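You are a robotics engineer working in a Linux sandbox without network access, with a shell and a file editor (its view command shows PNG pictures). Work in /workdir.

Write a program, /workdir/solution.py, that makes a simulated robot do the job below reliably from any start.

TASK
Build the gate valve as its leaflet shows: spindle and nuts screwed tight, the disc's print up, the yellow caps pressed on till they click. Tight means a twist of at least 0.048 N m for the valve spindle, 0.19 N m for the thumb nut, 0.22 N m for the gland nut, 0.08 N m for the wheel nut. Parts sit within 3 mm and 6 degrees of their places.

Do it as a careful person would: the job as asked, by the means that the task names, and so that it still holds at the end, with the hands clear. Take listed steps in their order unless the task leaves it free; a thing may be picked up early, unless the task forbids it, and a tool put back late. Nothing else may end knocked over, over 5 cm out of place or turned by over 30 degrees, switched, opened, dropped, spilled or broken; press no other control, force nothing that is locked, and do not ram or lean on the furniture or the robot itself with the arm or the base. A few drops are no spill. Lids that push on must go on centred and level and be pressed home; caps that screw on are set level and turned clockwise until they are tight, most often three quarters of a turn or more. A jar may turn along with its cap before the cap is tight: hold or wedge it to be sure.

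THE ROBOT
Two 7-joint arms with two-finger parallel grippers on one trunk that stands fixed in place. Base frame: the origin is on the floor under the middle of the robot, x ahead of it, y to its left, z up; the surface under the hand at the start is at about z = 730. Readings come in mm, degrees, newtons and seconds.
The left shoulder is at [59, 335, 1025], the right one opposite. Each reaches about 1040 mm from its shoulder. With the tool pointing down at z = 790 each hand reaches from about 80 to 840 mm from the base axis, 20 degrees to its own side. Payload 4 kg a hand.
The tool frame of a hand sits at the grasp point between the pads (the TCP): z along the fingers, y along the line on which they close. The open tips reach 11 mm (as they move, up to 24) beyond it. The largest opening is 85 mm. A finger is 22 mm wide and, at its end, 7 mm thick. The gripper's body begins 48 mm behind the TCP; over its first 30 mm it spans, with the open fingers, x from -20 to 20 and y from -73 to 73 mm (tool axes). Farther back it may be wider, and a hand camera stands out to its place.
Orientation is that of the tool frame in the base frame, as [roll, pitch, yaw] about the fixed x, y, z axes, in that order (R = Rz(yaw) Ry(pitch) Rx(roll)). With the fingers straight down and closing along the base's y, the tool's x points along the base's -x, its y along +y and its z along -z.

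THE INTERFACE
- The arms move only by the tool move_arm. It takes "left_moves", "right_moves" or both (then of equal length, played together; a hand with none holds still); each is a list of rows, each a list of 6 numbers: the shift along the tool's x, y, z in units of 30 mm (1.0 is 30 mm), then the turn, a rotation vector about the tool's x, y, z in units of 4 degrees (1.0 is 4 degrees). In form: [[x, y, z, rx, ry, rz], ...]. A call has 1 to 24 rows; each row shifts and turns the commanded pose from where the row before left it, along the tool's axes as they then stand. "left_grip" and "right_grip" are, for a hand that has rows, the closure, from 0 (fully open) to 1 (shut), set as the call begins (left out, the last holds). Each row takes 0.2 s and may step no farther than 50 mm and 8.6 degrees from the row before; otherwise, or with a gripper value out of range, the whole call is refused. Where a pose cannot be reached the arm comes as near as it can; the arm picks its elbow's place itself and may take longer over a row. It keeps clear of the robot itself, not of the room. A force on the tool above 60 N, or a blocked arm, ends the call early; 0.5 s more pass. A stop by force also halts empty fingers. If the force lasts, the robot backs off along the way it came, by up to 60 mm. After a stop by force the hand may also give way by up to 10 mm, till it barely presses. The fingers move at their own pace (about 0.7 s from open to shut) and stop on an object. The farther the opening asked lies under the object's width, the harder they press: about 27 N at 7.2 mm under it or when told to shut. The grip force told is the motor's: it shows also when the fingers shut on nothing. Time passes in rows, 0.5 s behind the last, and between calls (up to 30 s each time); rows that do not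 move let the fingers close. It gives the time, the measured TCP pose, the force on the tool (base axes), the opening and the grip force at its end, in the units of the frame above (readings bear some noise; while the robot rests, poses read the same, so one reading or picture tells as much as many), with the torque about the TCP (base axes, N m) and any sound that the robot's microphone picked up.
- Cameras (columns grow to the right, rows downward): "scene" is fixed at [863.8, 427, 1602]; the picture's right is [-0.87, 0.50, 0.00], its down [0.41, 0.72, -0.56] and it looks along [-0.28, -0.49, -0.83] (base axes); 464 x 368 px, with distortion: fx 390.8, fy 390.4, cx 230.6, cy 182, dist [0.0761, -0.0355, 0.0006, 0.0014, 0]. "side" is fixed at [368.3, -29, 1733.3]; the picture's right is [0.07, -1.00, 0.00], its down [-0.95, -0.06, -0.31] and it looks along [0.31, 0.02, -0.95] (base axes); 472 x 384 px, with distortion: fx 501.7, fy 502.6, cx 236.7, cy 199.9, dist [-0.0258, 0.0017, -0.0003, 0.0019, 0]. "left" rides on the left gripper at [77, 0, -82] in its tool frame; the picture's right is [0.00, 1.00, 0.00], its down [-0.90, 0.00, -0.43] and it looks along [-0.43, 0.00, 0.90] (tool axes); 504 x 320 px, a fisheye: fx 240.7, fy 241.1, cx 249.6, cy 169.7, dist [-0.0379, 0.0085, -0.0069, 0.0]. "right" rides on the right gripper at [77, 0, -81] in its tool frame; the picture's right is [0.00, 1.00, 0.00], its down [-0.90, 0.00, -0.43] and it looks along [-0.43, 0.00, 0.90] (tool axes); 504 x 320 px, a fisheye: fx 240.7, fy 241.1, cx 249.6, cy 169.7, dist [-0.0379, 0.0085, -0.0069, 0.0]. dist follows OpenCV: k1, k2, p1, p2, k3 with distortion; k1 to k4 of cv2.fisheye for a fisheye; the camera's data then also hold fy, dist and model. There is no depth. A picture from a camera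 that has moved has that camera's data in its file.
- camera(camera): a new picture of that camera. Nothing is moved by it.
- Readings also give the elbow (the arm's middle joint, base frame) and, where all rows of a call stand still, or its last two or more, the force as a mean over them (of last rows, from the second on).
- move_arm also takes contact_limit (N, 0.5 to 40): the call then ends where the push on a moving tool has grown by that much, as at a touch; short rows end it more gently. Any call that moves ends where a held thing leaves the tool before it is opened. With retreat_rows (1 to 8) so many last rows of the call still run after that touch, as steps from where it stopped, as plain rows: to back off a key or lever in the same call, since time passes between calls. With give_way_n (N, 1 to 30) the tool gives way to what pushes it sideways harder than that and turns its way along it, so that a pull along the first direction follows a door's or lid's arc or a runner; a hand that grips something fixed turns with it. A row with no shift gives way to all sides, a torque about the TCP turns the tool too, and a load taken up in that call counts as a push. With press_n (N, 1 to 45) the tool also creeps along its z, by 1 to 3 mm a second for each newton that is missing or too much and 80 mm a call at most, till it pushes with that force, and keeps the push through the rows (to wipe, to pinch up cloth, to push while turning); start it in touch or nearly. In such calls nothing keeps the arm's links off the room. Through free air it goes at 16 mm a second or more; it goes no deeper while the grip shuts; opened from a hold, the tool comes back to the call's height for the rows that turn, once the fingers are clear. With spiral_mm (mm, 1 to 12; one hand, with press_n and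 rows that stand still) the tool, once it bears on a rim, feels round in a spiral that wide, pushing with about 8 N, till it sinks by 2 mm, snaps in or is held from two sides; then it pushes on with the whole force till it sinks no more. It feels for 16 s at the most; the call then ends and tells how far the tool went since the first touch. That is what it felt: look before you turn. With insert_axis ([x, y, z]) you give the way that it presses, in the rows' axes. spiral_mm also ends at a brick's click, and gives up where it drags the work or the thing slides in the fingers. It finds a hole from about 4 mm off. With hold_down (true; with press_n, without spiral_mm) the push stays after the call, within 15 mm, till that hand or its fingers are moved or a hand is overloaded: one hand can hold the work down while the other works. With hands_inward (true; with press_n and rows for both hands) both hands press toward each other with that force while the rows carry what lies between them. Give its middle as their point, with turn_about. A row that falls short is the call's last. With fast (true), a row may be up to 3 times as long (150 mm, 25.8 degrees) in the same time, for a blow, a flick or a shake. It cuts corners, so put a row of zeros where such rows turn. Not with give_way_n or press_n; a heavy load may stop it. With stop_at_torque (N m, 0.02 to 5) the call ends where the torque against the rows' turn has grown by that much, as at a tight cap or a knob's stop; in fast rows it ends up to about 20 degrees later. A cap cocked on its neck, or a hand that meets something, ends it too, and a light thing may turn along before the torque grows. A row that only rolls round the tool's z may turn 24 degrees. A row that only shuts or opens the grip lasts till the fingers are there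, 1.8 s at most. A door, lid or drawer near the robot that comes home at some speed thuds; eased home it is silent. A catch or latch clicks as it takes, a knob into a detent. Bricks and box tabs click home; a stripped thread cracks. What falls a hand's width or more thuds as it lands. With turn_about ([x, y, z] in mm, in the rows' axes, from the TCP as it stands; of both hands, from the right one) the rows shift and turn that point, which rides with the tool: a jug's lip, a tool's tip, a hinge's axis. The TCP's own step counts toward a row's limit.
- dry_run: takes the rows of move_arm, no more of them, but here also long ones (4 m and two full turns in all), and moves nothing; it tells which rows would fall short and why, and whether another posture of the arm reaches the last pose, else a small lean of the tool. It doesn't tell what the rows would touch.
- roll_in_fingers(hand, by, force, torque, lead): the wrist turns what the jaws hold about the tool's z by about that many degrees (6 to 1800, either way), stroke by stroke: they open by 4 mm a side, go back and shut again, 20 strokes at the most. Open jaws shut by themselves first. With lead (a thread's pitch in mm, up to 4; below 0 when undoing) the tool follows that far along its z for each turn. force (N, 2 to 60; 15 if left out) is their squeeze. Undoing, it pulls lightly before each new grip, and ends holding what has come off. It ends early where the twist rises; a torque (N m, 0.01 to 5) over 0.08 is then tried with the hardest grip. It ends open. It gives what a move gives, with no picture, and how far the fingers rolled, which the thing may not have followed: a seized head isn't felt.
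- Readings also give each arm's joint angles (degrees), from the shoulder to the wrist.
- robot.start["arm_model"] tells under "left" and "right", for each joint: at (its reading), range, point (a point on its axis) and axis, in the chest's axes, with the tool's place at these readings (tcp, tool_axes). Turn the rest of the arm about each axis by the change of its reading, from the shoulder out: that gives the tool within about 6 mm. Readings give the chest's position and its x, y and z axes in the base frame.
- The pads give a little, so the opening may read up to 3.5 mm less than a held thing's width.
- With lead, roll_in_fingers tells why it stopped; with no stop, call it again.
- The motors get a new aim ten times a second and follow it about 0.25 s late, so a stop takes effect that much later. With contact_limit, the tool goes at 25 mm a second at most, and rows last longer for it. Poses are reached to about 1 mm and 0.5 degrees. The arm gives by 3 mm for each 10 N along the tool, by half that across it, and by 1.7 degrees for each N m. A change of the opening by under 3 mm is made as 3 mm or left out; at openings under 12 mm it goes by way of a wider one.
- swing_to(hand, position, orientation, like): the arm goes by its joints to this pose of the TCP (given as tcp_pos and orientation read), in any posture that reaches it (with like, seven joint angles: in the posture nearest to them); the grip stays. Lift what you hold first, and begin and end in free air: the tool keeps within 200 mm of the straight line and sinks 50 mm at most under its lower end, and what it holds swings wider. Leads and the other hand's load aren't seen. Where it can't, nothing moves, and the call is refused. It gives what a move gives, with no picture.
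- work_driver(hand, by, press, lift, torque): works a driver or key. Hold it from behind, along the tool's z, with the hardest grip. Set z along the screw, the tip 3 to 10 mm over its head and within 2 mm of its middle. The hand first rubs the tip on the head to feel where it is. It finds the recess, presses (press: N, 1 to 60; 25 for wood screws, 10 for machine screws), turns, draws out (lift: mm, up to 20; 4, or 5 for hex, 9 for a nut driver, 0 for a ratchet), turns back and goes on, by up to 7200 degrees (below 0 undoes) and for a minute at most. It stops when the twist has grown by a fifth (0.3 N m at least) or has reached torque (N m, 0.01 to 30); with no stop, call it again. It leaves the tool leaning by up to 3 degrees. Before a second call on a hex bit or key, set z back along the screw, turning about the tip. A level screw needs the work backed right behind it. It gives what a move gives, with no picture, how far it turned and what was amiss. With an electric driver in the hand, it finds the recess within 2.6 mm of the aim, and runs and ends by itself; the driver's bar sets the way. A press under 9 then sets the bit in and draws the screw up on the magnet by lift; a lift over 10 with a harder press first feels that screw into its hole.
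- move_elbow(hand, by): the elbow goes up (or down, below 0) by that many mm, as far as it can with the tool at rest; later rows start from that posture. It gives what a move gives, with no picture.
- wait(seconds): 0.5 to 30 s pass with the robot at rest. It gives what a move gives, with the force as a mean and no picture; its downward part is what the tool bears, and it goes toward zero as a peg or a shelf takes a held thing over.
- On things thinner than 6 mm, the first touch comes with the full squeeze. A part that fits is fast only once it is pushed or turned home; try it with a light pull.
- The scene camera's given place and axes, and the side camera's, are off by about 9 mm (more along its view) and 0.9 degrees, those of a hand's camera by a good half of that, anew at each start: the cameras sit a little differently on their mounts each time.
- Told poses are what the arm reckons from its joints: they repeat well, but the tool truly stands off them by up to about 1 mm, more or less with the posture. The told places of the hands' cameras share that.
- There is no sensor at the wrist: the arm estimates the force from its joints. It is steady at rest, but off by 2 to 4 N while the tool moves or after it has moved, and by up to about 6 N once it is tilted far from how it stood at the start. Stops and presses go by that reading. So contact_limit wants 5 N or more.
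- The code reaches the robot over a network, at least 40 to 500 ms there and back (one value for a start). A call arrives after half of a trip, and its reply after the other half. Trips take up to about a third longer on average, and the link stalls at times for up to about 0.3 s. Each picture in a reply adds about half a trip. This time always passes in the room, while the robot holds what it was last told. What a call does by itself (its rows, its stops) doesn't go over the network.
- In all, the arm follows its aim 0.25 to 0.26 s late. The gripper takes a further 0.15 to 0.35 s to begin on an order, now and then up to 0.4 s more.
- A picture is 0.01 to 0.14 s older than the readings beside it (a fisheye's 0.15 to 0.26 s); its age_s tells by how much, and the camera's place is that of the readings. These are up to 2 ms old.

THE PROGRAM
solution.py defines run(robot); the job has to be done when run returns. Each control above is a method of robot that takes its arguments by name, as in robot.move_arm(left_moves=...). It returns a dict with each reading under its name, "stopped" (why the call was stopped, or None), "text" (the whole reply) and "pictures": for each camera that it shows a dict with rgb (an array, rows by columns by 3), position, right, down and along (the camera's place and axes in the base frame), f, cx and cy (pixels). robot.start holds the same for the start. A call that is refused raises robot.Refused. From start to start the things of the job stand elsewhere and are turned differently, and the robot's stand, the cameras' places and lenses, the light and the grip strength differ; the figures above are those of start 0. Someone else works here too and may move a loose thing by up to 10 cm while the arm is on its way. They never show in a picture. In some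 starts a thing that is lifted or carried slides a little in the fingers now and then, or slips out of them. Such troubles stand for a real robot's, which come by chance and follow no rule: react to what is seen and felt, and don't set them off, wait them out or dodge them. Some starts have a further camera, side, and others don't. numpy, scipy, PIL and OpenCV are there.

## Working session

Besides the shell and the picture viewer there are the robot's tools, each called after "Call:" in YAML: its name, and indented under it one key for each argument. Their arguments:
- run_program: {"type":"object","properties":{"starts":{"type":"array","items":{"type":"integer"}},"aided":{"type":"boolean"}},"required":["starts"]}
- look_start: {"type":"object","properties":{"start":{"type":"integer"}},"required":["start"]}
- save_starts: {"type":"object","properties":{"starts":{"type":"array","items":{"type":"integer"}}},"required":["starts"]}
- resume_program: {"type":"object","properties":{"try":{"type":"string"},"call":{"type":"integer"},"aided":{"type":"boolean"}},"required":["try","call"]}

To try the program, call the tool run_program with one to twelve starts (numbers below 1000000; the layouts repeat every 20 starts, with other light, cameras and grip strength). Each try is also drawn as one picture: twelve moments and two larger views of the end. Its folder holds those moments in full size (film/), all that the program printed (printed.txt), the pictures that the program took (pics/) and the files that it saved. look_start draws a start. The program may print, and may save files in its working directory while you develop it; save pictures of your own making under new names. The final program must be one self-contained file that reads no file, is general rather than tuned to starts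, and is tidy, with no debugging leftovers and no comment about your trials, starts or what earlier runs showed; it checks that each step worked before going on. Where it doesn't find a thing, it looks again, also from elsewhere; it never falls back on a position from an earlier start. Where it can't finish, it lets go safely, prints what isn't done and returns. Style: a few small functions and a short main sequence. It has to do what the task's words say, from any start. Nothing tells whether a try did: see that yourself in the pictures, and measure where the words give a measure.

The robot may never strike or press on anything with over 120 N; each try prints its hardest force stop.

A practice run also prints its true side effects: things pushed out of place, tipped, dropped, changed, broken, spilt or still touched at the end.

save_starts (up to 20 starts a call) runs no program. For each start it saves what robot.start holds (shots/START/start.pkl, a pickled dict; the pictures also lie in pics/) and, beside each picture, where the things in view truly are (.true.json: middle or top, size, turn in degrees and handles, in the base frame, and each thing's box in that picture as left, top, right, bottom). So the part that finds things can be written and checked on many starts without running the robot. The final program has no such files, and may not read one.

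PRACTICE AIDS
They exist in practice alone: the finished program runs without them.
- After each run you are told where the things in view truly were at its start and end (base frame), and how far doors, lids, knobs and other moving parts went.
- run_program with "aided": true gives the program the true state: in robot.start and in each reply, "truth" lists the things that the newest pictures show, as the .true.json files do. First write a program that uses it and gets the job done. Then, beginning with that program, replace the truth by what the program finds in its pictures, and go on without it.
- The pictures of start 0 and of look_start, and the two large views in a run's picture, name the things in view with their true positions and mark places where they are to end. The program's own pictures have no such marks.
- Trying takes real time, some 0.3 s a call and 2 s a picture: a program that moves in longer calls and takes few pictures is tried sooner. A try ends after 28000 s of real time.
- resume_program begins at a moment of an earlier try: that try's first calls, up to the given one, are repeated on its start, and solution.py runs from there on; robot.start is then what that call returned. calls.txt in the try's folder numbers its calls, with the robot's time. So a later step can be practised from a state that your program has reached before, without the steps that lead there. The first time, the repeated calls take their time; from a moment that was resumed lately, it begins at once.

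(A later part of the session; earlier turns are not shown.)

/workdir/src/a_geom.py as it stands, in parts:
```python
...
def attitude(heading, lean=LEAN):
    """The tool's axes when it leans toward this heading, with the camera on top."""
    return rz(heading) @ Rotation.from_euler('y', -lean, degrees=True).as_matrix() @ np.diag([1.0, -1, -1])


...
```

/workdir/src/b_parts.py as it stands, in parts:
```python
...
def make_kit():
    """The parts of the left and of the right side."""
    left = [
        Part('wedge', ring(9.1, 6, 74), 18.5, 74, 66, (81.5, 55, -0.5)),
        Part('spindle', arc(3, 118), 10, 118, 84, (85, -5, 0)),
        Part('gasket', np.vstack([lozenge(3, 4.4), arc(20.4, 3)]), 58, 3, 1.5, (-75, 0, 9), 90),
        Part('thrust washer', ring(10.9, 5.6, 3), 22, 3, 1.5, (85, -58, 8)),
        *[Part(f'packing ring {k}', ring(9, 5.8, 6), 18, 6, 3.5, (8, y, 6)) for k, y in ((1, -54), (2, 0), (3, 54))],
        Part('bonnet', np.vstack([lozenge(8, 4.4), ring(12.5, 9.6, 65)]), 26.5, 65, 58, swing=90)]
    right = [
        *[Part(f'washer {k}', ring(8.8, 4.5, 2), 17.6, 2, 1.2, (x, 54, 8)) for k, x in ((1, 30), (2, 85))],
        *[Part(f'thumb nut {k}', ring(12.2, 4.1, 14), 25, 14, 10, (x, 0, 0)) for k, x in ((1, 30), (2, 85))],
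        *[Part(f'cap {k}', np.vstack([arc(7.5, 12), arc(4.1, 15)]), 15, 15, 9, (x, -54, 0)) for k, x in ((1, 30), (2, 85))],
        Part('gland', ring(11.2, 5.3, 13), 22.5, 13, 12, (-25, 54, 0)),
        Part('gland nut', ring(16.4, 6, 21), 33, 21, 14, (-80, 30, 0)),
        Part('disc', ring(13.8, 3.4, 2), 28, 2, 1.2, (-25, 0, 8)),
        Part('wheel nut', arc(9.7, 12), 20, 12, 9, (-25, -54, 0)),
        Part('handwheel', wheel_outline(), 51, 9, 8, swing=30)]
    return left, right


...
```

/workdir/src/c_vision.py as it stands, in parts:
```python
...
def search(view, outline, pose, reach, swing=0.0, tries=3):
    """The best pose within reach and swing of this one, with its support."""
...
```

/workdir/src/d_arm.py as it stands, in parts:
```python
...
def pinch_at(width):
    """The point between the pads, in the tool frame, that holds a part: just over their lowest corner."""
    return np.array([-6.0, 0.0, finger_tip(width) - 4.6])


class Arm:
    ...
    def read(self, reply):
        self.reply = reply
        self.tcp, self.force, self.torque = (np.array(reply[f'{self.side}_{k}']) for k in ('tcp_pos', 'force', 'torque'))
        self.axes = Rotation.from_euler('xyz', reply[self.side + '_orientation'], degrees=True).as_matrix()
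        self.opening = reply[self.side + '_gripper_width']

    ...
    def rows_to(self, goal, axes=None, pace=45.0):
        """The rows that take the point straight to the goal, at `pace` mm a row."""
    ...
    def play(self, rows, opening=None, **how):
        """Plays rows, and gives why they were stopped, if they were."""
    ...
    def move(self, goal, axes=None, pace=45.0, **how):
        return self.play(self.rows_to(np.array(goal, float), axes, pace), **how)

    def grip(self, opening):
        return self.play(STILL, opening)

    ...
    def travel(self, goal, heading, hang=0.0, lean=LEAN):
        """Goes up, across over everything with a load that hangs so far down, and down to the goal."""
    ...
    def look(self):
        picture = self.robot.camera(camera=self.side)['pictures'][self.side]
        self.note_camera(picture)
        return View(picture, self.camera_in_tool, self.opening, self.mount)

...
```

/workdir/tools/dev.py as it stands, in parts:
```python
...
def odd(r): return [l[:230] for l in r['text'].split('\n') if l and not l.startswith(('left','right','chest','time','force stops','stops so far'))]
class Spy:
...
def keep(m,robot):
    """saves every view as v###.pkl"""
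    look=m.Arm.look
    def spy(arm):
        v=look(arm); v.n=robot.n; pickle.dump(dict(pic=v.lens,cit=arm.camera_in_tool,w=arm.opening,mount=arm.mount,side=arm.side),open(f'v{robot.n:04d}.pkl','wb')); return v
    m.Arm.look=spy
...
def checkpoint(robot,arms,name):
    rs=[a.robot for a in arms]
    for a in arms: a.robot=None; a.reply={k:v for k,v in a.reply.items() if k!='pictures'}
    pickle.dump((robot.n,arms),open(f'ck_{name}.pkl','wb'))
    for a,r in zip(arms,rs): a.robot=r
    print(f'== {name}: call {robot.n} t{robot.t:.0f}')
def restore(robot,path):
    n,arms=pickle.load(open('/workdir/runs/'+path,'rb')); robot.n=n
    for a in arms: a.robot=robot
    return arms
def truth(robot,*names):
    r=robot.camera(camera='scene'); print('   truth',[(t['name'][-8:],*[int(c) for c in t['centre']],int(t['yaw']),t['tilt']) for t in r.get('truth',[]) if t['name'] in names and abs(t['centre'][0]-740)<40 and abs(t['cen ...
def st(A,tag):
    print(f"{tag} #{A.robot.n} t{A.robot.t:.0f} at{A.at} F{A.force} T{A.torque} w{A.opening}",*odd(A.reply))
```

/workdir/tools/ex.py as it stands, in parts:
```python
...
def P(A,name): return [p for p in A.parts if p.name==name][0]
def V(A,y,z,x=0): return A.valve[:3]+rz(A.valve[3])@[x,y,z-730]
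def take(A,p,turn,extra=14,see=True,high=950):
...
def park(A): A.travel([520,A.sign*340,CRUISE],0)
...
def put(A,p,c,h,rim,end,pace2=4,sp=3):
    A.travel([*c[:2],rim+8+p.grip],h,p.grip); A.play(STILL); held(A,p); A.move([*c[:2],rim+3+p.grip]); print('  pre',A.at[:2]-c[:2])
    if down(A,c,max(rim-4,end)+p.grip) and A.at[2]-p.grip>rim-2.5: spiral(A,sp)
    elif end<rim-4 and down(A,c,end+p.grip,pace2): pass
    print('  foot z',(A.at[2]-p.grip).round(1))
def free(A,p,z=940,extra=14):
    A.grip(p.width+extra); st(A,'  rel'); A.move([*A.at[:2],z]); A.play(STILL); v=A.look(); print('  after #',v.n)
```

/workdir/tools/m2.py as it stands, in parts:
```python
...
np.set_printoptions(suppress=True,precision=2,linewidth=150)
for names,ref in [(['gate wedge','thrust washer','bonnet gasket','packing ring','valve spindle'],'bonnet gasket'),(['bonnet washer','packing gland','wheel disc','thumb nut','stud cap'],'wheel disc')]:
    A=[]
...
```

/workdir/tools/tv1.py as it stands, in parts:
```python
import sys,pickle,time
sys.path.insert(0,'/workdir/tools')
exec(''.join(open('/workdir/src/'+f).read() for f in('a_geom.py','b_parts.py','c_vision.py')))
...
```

```bash
cat > /workdir/solution.py <<'E'
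import sys; sys.path.insert(0,'/workdir/tools')
from ex import *
def quiet(A,c,h0,h1,wopen,dz,n,lean=38):
    out=[]
    for k in range(n):
        A.play(STILL*5+A.rows_to(c-UP*dz,attitude(h1,lean))+STILL*3,0); out.append(-A.torque@A.axes[:,2]); o=dev.odd(A.reply)
        if o: print(k,o)
        c=c-UP*dz; A.grip(wopen); A.move(c,attitude(h0,lean))
    print('  ax',np.array(out),'#',A.robot.n,A.robot.t); return c
def run(robot):
    robot=dev.Spy(robot); dev.keep(m,robot)
    arms=L,R=dev.restore(robot,'018_start0/ck_nut2.pkl')
    c=np.r_[R.studs[1][:2],829]; R.move(c,attitude(45)); R.grip(0); F=[]
    for k in range(5): R.move(c+UP*2.5*(k+1),pace=1); F.append((R.force[2].item(),R.at[2].round(1).item()))
    print(F); R.grip(34); print(R.force)
    for k in range(3): R.read(robot.wait(seconds=1)); print(R.torque)
    R.move(c+UP*40)
    p=P(R,'thumb nut 1'); take(R,p,15); put(R,p,R.studs[0],-18,846,826,1); free(R,p,870,10); park(R)
    dev.truth(robot,'thumb nut')
    L.point=pinch_at(25); L.grip(36); L.travel(V(L,54,860),-50); L.play(STILL); v=L.look(); q,s=search(v,p.outline,np.r_[V(L,54,829.5),0],4); print(q,s)
    c=np.r_[q[:2],839.5]; L.move(c+UP*15,attitude(-8)); L.move(c)
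    c=quiet(L,c,-8,-93,34,.29,25); dev.truth(robot,'thumb nut'); quiet(L,c,-8,-93,34,0,6); dev.truth(robot,'thumb nut')
    L.move(c+UP*40); park(L); dev.checkpoint(robot,arms,'nuts')
    p=P(R,'cap 2'); take(R,p,15); put(R,p,R.studs[1],45,846,836,1); dev.truth(robot,'stud cap'); dev.checkpoint(robot,arms,'cap0')
    for k in range(4): R.move(R.at-UP*3,pace=.5); st(R,'push')
    dev.truth(robot,'stud cap')
E
```

```text
(no output)
```

Call:
resume_program:
  try: "018_start0"
  call: 415
  aided: true

```text
start 0: the program ran to its end; ended at 1316 s after 169 calls; force stops 0; side effects: gv guard0 is still touched; picture: runs/019_start0/film.png
truly, at the start (base frame, mm): gate wedge middle [735.0, 276.0, 785.0], turned -96.0 degrees; thrust washer middle [724.0, 163.0, 757.0], turned -96.0 degrees; bonnet gasket middle [571.0, 238.0, 758.0], turned -96.0 degrees; valve bonnet middle [621.0, 33.0, 762.0], turned -76.0 degrees; bonnet washer middle [744.0, -276.0, 757.0], turned -110.0 degrees; bonnet washer middle [692.0, -257.0, 757.0], turned -110.0 degrees; packing ring middle [660.0, 283.0, 757.0], turned -96.0 degrees; packing ring middle [654.0, 229.0, 757.0], turned -96.0 degrees; packing ring middle [648.0, 176.0, 757.0], turned -96.0 degrees; packing gland middle [640.0, -238.0, 754.0], turned -110.0 degrees; spare handwheel middle [611.0, -122.0, 734.0], turned -49.0 degrees; wheel disc middle [622.0, -288.0, 757.0], turned -110.0 degrees; valve spindle middle [730.0, 216.0, 807.0], turned -96.0 degrees; thumb nut middle [725.0, -326.0, 755.0], turned -110.0 degrees; stud cap middle [706.0, -377.0, 755.0], turned -110.0 degrees; thumb nut middle [673.0, -307.0, 755.0], turned -110.0 degrees
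truly, at the end (base frame, mm): bonnet gasket middle [739.0, -21.0, 809.0], turned -90.0 degrees; valve bonnet middle [740.0, -19.0, 843.0], turned -90.0 degrees; bonnet washer middle [740.0, 33.0, 821.0], turned -154.0 degrees; packing ring middle [660.0, 283.0, 757.0], turned -96.0 degrees; packing ring middle [654.0, 229.0, 757.0], turned -96.0 degrees; packing ring middle [648.0, 176.0, 757.0], turned -96.0 degrees; packing gland middle [640.0, -238.0, 754.0], turned -110.0 degrees; spare handwheel middle [611.0, -122.0, 734.0], turned -49.0 degrees; wheel disc middle [622.0, -288.0, 757.0], turned -110.0 degrees; valve spindle middle [740.0, -20.0, 865.0], turned -90.0 degrees; thumb nut middle [740.0, -74.0, 829.0], turned -53.0 degrees; stud cap middle [740.0, -74.0, 846.0], turned -83.0 degrees; thumb nut middle [740.0, 34.0, 829.0], turned -164.0 degrees; stud cap middle [655.0, -358.0, 755.0], turned -110.0 degrees; gland nut middle [571.0, -300.0, 758.0], turned -105.0 degrees; wheel nut middle [603.0, -339.0, 754.0], turned -110.0 degrees
[(-3.3, 829.1), (-12.3, 828.9), (-4.5, 847.9), (9.3, 848.0), (16.8, 847.9)]
[-1.  -2.6  1.2]
[0.25 0.17 0.15]
[0.25 0.16 0.14]
[0.26 0.16 0.14]
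thumb nut 1 seen [-0.03 -0.11  0.    0.  ] 0.88 # 433
  grip err [0.57 0.74 0.22] w 24.8 F [-2.2 -2.5 -0.1]
  held thumb nut 1 shift [-0.23  0.95 -0.18] y 0.44 yaw 0.0 0.92 # 442
  pre [-0.41 -0.08]
  down #444 err [-0.04  0.43] z 851.9 F [-3.  -5.2 -0.6]
  down #445 err [0.29 0.62] z 839.6 F [-2.7 -5.   3.4]
  foot z 829.6
  rel #446 t948 at[738.79  33.91 839.64] F[-1.3 -4.2 -0.6] T[ 0.32 -0.25  0.56] w34.8
  after # 449
   truth [('humb nut', 740, -74, 829, -53, 0), ('humb nut', 740, 34, 836, -144, 0)]
[740.5   34.74 829.5    0.  ] 0.7884615384615384
  ax [-0.17 -0.26 -0.27 -0.22 -0.25 -0.25 -0.2  -0.14 -0.3  -0.13 -0.21 -0.28 -0.27 -0.25 -0.25 -0.26 -0.33 -0.37 -0.28 -0.25 -0.4  -0.34 -0.26 -0.29 -0.18] # 536 1215.5
   truth [('humb nut', 740, -74, 829, -53, 0), ('humb nut', 740, 34, 829, -135, 0)]
  ax [-0.15 -0.13 -0.13 -0.17 -0.09 -0.12] # 555 1272.6
   truth [('humb nut', 740, -74, 829, -53, 0), ('humb nut', 740, 34, 829, -164, 0)]
== nuts: call 560 t1281
cap 2 seen [-0.55 -0.31  0.    0.  ] 1.0 # 566
  grip err [-0.18  0.16 -0.68] w 14.8 F [-2.9 -2.9  0.8]
  held cap 2 shift [0.28 0.41 0.22] y 0.46 yaw 0.0 1.0 # 575
  pre [0.05 0.44]
  down #577 err [ 0.13 -0.08] z 850.4 F [-2.7 -2.2  1.9]
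  down #578 err [0.41 0.07] z 848.9 F [-4.6 -3.   6.9]
  foot z 839.9
   truth [('stud cap', 740, -74, 848, -81, 0)]
== cap0: call 579 t1308
push #580 t1310 at[739.71 -74.67 848.69] F[-5.3 -3.9 10.2] T[ 0.1  -0.06  0.09] w14.8
push #581 t1312 at[739.5  -75.26 847.79] F[-6.6 -4.4 12. ] T[0.14 0.02 0.23] w14.8 heard: snap
push #582 t1314 at[739.55 -75.26 847.6 ] F[-6.  -4.5 12.8] T[0.17 0.01 0.23] w14.8
push #583 t1316 at[739.61 -75.13 847.43] F[-7.4 -5.4 16.2] T[ 0.18 -0.01  0.21] w14.8
   truth [('stud cap', 740, -74, 846, -83, 0)]
```

```bash
cd /workdir; ls; ls src tools; wc -l src/* tools/*; cat src/a_geom.py src/b_parts.py
```

```text
pics
runs
shots
solution.py
src
start0
tools
view
src:
a_geom.py
b_parts.py
c_vision.py
d_arm.py
e_find.py

tools:
__pycache__
dev.py
ex.py
explib.py
fit.py
fk.py
geo.py
leaf.py
m1.py
m2.py
m3.py
m4.py
m5.py
m6.py
mont.py
par.pkl
par2.pkl
sh.py
tv1.py
tv2.py
tv3.py
tv4.py
tv5.py
tv6.py
tv7.py
zoom.py
     76 src/a_geom.py
     46 src/b_parts.py
    131 src/c_vision.py
    115 src/d_arm.py
     49 src/e_find.py
      0 tools/__pycache__
     64 tools/dev.py
     48 tools/ex.py
     81 tools/explib.py
     81 tools/fit.py
     19 tools/fk.py
     34 tools/geo.py
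      7 tools/leaf.py
      4 tools/m1.py
     16 tools/m2.py
     28 tools/m3.py
     19 tools/m4.py
     13 tools/m5.py
     14 tools/m6.py
      8 tools/mont.py
     64 tools/par.pkl
     66 tools/par2.pkl
      5 tools/sh.py
     33 tools/tv1.py
     11 tools/tv2.py
     16 tools/tv3.py
     15 tools/tv4.py
     25 tools/tv5.py
     13 tools/tv6.py
     14 tools/tv7.py
      6 tools/zoom.py
   1121 total
"""Builds the gate valve of the leaflet.

The hand cameras find every part by fitting its edges, and are calibrated on the same edges at the start.
The valve stands beyond the reach of an upright hand, so the hands lean forward by just so much that each
camera looks straight down on what its fingers hold. Units: mm, degrees, newtons. A pose is (x, y, z, yaw).
"""
from dataclasses import dataclass

import cv2
import numpy as np
from scipy.optimize import least_squares
from scipy.spatial.transform import Rotation

TABLE, TRAY_TOP = 730.0, 748.0
LEAN = 38.0                                   # of the tool, from the vertical
UP = np.array([0.0, 0.0, 1.0])


class Trouble(Exception):
    """A step that could not be done."""


# ---------------------------------------------------------------- shapes

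def rz(angle):
    return Rotation.from_euler('z', angle, degrees=True).as_matrix()


def attitude(heading, lean=LEAN):
    """The tool's axes when it leans toward this heading, with the camera on top."""
    return rz(heading) @ Rotation.from_euler('y', -lean, degrees=True).as_matrix() @ np.diag([1.0, -1, -1])


def arc(radius, z, y=0.0, start=0.0, end=360.0, count=None):
    """Outlines are rows of a point and the edge's direction there."""
    count = count or int(np.clip(3 * radius, 16, 40))
    a = np.radians(start + (np.arange(count) + 0.5) / count * (end - start))
    return np.c_[radius * np.cos(a), y + radius * np.sin(a), np.full(count, z), -np.sin(a), np.cos(a), np.zeros(count)]


def line(p, q, count):
    p, q = np.array(p, float), np.array(q, float)
    along = np.linspace(0.12, 0.88, count)[:, None]
    return np.c_[p + (q - p) * along, np.tile((q - p) / np.linalg.norm(q - p), (count, 1))]


def polygon(corners, z, count):
    return np.vstack([line((*p, z), (*q, z), count) for p, q in zip(corners, corners[1:] + corners[:1])])


def rectangle(half_x, half_y, z, count):
    return polygon([(half_x, half_y), (-half_x, half_y), (-half_x, -half_y), (half_x, -half_y)], z, count)


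def placed(outline, pose):
    turn = rz(pose[3])
    return np.c_[outline[:, :3] @ turn.T + pose[:3], outline[:, 3:] @ turn.T]


def lozenge(z, hole=None, waist=29.1, end=15.0, stud=54.0):
    """The outline that flange, gasket and bonnet share."""
    a = np.arccos((waist - end) / stud)
    half = [arc(end, z, stud, 90 - np.degrees(a), 90 + np.degrees(a), 10)]
    for side in (1, -1):
        out = np.array([side * np.sin(a), np.cos(a), 0])
        half.append(line(out * waist + [0, 0, z], out * end + [0, stud, z], 10))
    if hole:
        half.append(arc(hole, z, stud, count=12))
    half = np.vstack(half)
    return np.vstack([half, placed(half, (0, 0, 0, 180))])


def ring(outer, inner, z):
    return np.vstack([arc(outer, z), arc(inner, z)])


# ---------------------------------------------------------------- the kit

@dataclass(eq=False)
class Part:
    """Heights count from the part's foot."""
    name: str
    outline: np.ndarray                       # its edges as seen from above
    width: float                              # between the pads
    height: float
    grip: float                               # the height at which it is held
    slot: tuple = None                        # its place on its tray: x, y and the height of its foot
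    swing: float = 0.0                        # half the turn after which it looks the same; 0 if round
    pose: np.ndarray = None                   # where it was last seen; None once it is on the valve


def wheel_outline():
    sixth = np.vstack([line((25.2, -11, 4.5), (25.2, 11, 4.5), 8),
                       line((2.1, 9, 4.5), (2.1, 17, 4.5), 3), line((-2.1, 9, 4.5), (-2.1, 17, 4.5), 3)])
    return np.vstack([placed(sixth, (0, 0, 0, yaw)) for yaw in range(0, 360, 60)])


def make_kit():
    """The parts of the left and of the right side."""
    left = [
        Part('wedge', ring(9.1, 6, 74), 18.5, 74, 66, (81.5, 55, -0.5)),
        Part('spindle', arc(3, 118), 10, 118, 84, (85, -5, 0)),
        Part('gasket', np.vstack([lozenge(3, 4.4), arc(20.4, 3)]), 58, 3, 1.5, (-75, 0, 9), 90),
        Part('thrust washer', ring(10.9, 5.6, 3), 22, 3, 1.5, (85, -58, 8)),
        *[Part(f'packing ring {k}', ring(9, 5.8, 6), 18, 6, 3.5, (8, y, 6)) for k, y in ((1, -54), (2, 0), (3, 54))],
        Part('bonnet', np.vstack([lozenge(8, 4.4), ring(12.5, 9.6, 65)]), 26.5, 65, 58, swing=90)]
    right = [
        *[Part(f'washer {k}', ring(8.8, 4.5, 2), 17.6, 2, 1.2, (x, 54, 8)) for k, x in ((1, 30), (2, 85))],
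        *[Part(f'thumb nut {k}', ring(12.2, 4.1, 14), 25, 14, 10, (x, 0, 0)) for k, x in ((1, 30), (2, 85))],
        *[Part(f'cap {k}', np.vstack([arc(7.5, 12), arc(4.1, 15)]), 15, 15, 9, (x, -54, 0)) for k, x in ((1, 30), (2, 85))],
        Part('gland', ring(11.2, 5.3, 13), 22.5, 13, 12, (-25, 54, 0)),
        Part('gland nut', ring(16.4, 6, 21), 33, 21, 14, (-80, 30, 0)),
        Part('disc', ring(13.8, 3.4, 2), 28, 2, 1.2, (-25, 0, 8)),
        Part('wheel nut', arc(9.7, 12), 20, 12, 9, (-25, -54, 0)),
        Part('handwheel', wheel_outline(), 51, 9, 8, swing=30)]
    return left, right


BODY = np.vstack([lozenge(76, waist=29.4, end=15.3, stud=54.4), rectangle(20.5, 10, 76, 6), rectangle(50.2, 130.8, 5, 14)])
TRAY_RIMS = {'left': rectangle(124.7, 84.7, 0, 18), 'right': rectangle(109.7, 79.7, 0, 18)}

wc: tools/__pycache__: Is a directory
```

```bash
cd /workdir; cat src/c_vision.py src/d_arm.py
```

```text
# ---------------------------------------------------------------- seeing

class View:
    """A hand camera's picture. `mount` is the camera's error on its mount: a shift and a rotation vector."""

    def __init__(self, picture, camera_in_tool, opening, mount):
        self.lens = picture
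        self.rgb = picture['rgb'].astype(np.float32)
        self.told = np.array(picture['position'], float), np.array([picture[k] for k in ('right', 'down', 'along')])
        self.tool_axes = self.told[1].T @ camera_in_tool[1]
        self.tcp = self.told[0] - self.tool_axes @ camera_in_tool[0]
        self.remount(mount)
        self.clear = self.clear_of_fingers(opening)

    def remount(self, mount):
        position, axes = self.told
        self.position = position + mount[:3] @ axes
        self.axes = Rotation.from_rotvec(mount[3:], degrees=True).as_matrix().T @ axes

    def project(self, points):
        p = (points - self.position) @ self.axes.T
        r = np.maximum(np.hypot(p[:, 0], p[:, 1]), 1e-9)
        angle, lens = np.minimum(np.arctan2(r, p[:, 2]), 1.4), self.lens
        scale = angle * np.polyval([*lens['dist'][::-1], 1], angle ** 2) / r
        return np.c_[lens['f'] * p[:, 0] * scale + lens['cx'], lens['fy'] * p[:, 1] * scale + lens['cy']]

    def clear_of_fingers(self, opening):
        """The mask of the pixels that show the room."""
        mask = np.zeros(self.rgb.shape[:2], np.uint8)
        cv2.circle(mask, (int(self.lens['cx']), int(self.lens['cy'])), int(self.lens['f']), 1, -1)
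        y, tip = opening / 2, finger_tip(opening)
        pad = [(y, tip), (y + 7.5, tip), (y, tip - 38), (y + 14, tip - 38)]
        links = [(y, tip - 38), (y + 16, tip - 30), (y + 36, tip - 48), (70, -65), (70, -90), (0, -90), (0, -45)]
        for side in (1, -1):
            for section, half in ((pad, 11.0), (links, 15.0)):
                corners = np.array([(x, side * b, c) for b, c in section for x in (half, -half)])
                pixels = self.project(corners @ self.tool_axes.T + self.tcp)
                cv2.fillConvexPoly(mask, cv2.convexHull(pixels.round().astype(np.int32)), 0)
        return cv2.erode(mask, np.ones((5, 5)), borderValue=0)

    def sample(self, pixels, image=None):
        pixels = pixels.astype(np.float32)
        if image is None:
            return cv2.remap(self.rgb, pixels[..., 0], pixels[..., 1], cv2.INTER_CUBIC)
        return cv2.remap(image, pixels[..., 0], pixels[..., 1], cv2.INTER_NEAREST)

    def edges(self, outline, reach):
        """For each outline point the picture's edge within reach: pixel, normal, distance, weight, in sight."""
        at = self.project(outline[:, :3])
        along = self.project(outline[:, :3] + 0.1 * outline[:, 3:]) - at
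        along /= np.linalg.norm(along, axis=1, keepdims=True) + 1e-12
        normal = along[:, ::-1] * [1, -1]
        steps = np.arange(-reach - 1.0, reach + 1.01, 0.25)
        rays = at[:, None] + normal[:, None] * steps[:, None]
        profile = sum(self.sample(rays + k * along[:, None]) for k in (-0.8, 0, 0.8)) / 3
        slope, steps = np.linalg.norm(profile[:, 6:] - profile[:, :-6], axis=2), steps[3:-3]
        peak = (slope[:, 1:-1] >= slope[:, :-2]) & (slope[:, 1:-1] > slope[:, 2:])
        best = (peak * slope[:, 1:-1] * np.exp(-(steps[1:-1] / reach) ** 2)).argmax(1)
        rows = np.arange(len(at))
        before, top, after = (slope[rows, best + k] for k in range(3))
        distance = steps[best + 1] + 0.125 * (before - after) / np.minimum(before - 2 * top + after, -1e-6)
        in_sight = self.sample(at[None], self.clear)[0] > 0
        weight = np.minimum(top / 50, 1) * (top > 12) * peak[rows, best] * in_sight
        distance = np.where(weight > 0, distance, 0)
        return at + normal * distance[:, None], normal, distance, weight, in_sight

    def support(self, outline, least=None):
        """The share of the outline that the picture bears out; 0 if little of it is in sight."""
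        _, _, distance, weight, in_sight = self.edges(outline, 2.0)
        return ((weight > 0) & (abs(distance) < 0.9)).sum() / max(in_sight.sum(), least or len(outline) / 2)

    def edge_field(self, centre, cells, step, z):
        """Edge directions on the level z, seen from above, as complex numbers of the doubled angle."""
        x, y = np.meshgrid(*[c + step * np.arange(-cells, cells + 1) for c in centre[:2]], indexing='ij')
        pixels = self.project(np.c_[x.ravel(), y.ravel(), np.full(x.size, z)]).reshape(*x.shape, 2)
        plan = self.sample(pixels)
        field = ((cv2.Sobel(plan, -1, 0, 1) + 1j * cv2.Sobel(plan, -1, 1, 0)) ** 2).sum(2)
        field *= self.sample(pixels, self.clear) / (abs(field) + 70.0 ** 2)
        return cv2.GaussianBlur(field.real, (0, 0), 0.9) + 1j * cv2.GaussianBlur(field.imag, (0, 0), 0.9)


def finger_tip(opening):
    return np.sqrt(57.5 ** 2 - (opening / 2 - 5.7) ** 2) - 33


def adjust(scene, start, reaches):
    """Moves the parameters till the (view, outline) pairs of scene(parameters) lie on the pictures' edges."""
    def misses(x):
        return np.concatenate([((view.project(outline[:, :3]) - pixel) * normal).sum(1) * weight
                               for (view, outline), (pixel, normal, _, weight, _) in zip(scene(x), found)]
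                              + [0.03 * (x - start)])
    start = np.array(start, float)
    x = start
    for reach in reaches:
        found = [view.edges(outline, reach) for view, outline in scene(x)]
        x = x + least_squares(lambda d: misses(x + d), 0 * x, loss='cauchy', f_scale=max(0.3, reach / 6), max_nfev=6).x
    return x


def fit(views, outline, pose, free='xyw', reaches=(4, 2.5, 1.5)):
    """Refines a pose in x, y, z or yaw (w). Gives it with its support."""
    chosen = np.eye(4)[['xyzw'.index(k) for k in free]]
    change = adjust(lambda d: [(v, placed(outline, pose + d @ chosen)) for v in views], np.zeros(len(free)), reaches)
    pose = pose + change @ chosen
    return pose, np.mean([v.support(placed(outline, pose)) for v in views])


def search(view, outline, pose, reach, swing=0.0, tries=3):
    """The best pose within reach and swing of this one, with its support."""
    pose = np.array(pose, float)
    step = 1.2 * np.linalg.norm(view.position - pose[:3] - outline[:, 2].mean() * UP) / view.lens['f']
    size = np.hypot(outline[:, 0], outline[:, 1]).max()
    span, margin = int(reach / step) + 1, int(size / step) + 2
    levels = (outline[:, 2] / 4).round()
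    fields = {k: view.edge_field(pose, span + margin, step, pose[2] + outline[levels == k, 2].mean())
              for k in set(levels)}
    yaws = pose[3] + np.linspace(-swing, swing, 2 * int(np.ceil(np.radians(swing) * size / step / 2)) + 1)
    scores = np.zeros((len(yaws), 2 * span + 1, 2 * span + 1), np.float32)
    for score, yaw in zip(scores, yaws):
        for level, (x, y, _, tx, ty, _) in zip(levels, placed(outline, (0, 0, 0, yaw))):
            i, j = margin + round(x / step), margin + round(y / step)
            score -= (fields[level][i:i + 2 * span + 1, j:j + 2 * span + 1] * complex(tx, -ty) ** 2).real
    results = []
    for _ in range(tries):
        k, i, j = np.unravel_index(scores.argmax(), scores.shape)
        guess = np.array([pose[0] + (i - span) * step, pose[1] + (j - span) * step, pose[2], yaws[k]])
        results.append(fit([view], outline, guess, 'xyw' if swing else 'xy', (3, 2, 1.5)))
        scores[:, max(i - 3, 0):i + 4, max(j - 3, 0):j + 4] = -np.inf
    return max(results, key=lambda result: result[1])


# ---------------------------------------------------------------- moving

POSTURE = [30, 35, 10, 90, 0, 20, 0]          # joint angles with the elbow up and the wrist unwound
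STILL = [[0.0] * 6]
CRUISE = 985.0                                # a height well over the finished valve


def pinch_at(width):
    """The point between the pads, in the tool frame, that holds a part: just over their lowest corner."""
    return np.array([-6.0, 0.0, finger_tip(width) - 4.6])


class Arm:
    """One arm, steered by a point of its tool, with its camera and what it has measured in its own readings."""

    def __init__(self, robot, side, parts):
        self.robot, self.side, self.sign = robot, side, 1 if side == 'left' else -1
        self.read(robot.start)
        self.aim = self.tcp, self.axes
        self.point = pinch_at(20)
        self.parts, self.mount, self.tray, self.valve = parts, np.zeros(6), None, None
        self.camera_places = []
        self.note_camera(robot.start['pictures'][side])

    def read(self, reply):
        self.reply = reply
        self.tcp, self.force, self.torque = (np.array(reply[f'{self.side}_{k}']) for k in ('tcp_pos', 'force', 'torque'))
        self.axes = Rotation.from_euler('xyz', reply[self.side + '_orientation'], degrees=True).as_matrix()
        self.opening = reply[self.side + '_gripper_width']

    @property
    def at(self):
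        return self.tcp + self.axes @ self.point

    @property
    def heading(self):
        return np.degrees(np.arctan2(self.axes[0, 1], -self.axes[1, 1]))

    def rows_to(self, goal, axes=None, pace=45.0):
        """The rows that take the point straight to the goal, at `pace` mm a row."""
        tcp, begin = self.aim
        start = tcp + begin @ self.point
        turn = np.zeros(3) if axes is None else Rotation.from_matrix(begin.T @ axes).as_rotvec(degrees=True)
        count = int(np.ceil(max(np.linalg.norm(goal - start) / pace, np.linalg.norm(turn) / 8.4, 1)))
        rows = []
        for share in np.arange(1, count + 1) / count:
            axes = begin @ Rotation.from_rotvec(turn * share, degrees=True).as_matrix()
            tcp = start + (goal - start) * share - axes @ self.point
            rows.append([*((tcp - self.aim[0]) @ self.aim[1] / 30).tolist(), *(turn / count / 4).tolist()])
            self.aim = tcp, axes
        return rows

    def play(self, rows, opening=None, **how):
        """Plays rows, and gives why they were stopped, if they were."""
        if opening is not None:
            how[self.side + '_grip'] = float(np.clip(1 - opening / 85, 0, 1))
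        for first in range(0, len(rows), 24):
            self.read(self.robot.move_arm(**{self.side + '_moves': rows[first:first + 24]}, **how))
            if self.reply['stopped']:
                break
        tcp, axes = self.aim
        lost = self.reply['stopped'] or 'press_n' in how or np.linalg.norm(self.tcp - tcp) > 2.5
        trust = 1.0 if lost else 0.4
        off = Rotation.from_matrix(self.axes @ axes.T).as_rotvec()
        self.aim = tcp + trust * (self.tcp - tcp), Rotation.from_rotvec(trust * off).as_matrix() @ axes
        return self.reply['stopped']

    def move(self, goal, axes=None, pace=45.0, **how):
        return self.play(self.rows_to(np.array(goal, float), axes, pace), **how)

    def grip(self, opening):
        return self.play(STILL, opening)

    def swing(self, goal, axes):
        """Goes through free air by the joints, which keeps the wrist from winding up."""
        tcp = np.array(goal, float) - axes @ self.point
        angles = Rotation.from_matrix(axes).as_euler('xyz', degrees=True)
        try:
            self.read(self.robot.swing_to(hand=self.side, position=tcp.tolist(), orientation=angles.tolist(), like=POSTURE))
            self.aim = (self.tcp, self.axes) if self.reply['stopped'] else (tcp, axes)
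        except self.robot.Refused:
            self.move(goal, axes)

    def travel(self, goal, heading, hang=0.0, lean=LEAN):
        """Goes up, across over everything with a load that hangs so far down, and down to the goal."""
        high, axes = np.array([goal[0], goal[1], CRUISE + hang]), attitude(heading, lean)
        rows = self.rows_to(np.r_[self.at[:2], high[2]]) if self.at[2] < high[2] - 20 else []
        if self.play(rows + self.rows_to(high, axes)):
            return self.reply['stopped']
        self.swing(high, axes)
        return self.reply['stopped'] or self.move(goal[:3], axes)

    def note_camera(self, picture):
        """Keeps the median of the camera's told place in the tool frame: its position and its axes."""
        told = [picture['position'] - self.tcp] + [picture[k] for k in ('right', 'down', 'along')]
        self.camera_places.append(np.array(told) @ self.axes)
        place = np.median(self.camera_places, axis=0)
        self.camera_in_tool = place[0], place[1:]

    def look(self):
        picture = self.robot.camera(camera=self.side)['pictures'][self.side]
        self.note_camera(picture)
        return View(picture, self.camera_in_tool, self.opening, self.mount)

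    def look_at(self, target, height, heading, lean):
        """A picture with the fingers at that height and the target clear of them."""
        axes = attitude(heading, lean)
        position, camera_axes = self.camera_in_tool
        sight, lens = axes @ (camera_axes[2] - 0.15 * camera_axes[1]), axes @ (position - self.point)
        goal = np.array(target[:3]) - lens + sight * (height + lens[2] - target[2]) / sight[2]
        rows = self.rows_to(np.r_[self.at[:2], height]) if self.at[2] < height - 20 else []
        self.play(rows + self.rows_to(goal, axes) + STILL)
        return self.look()
```

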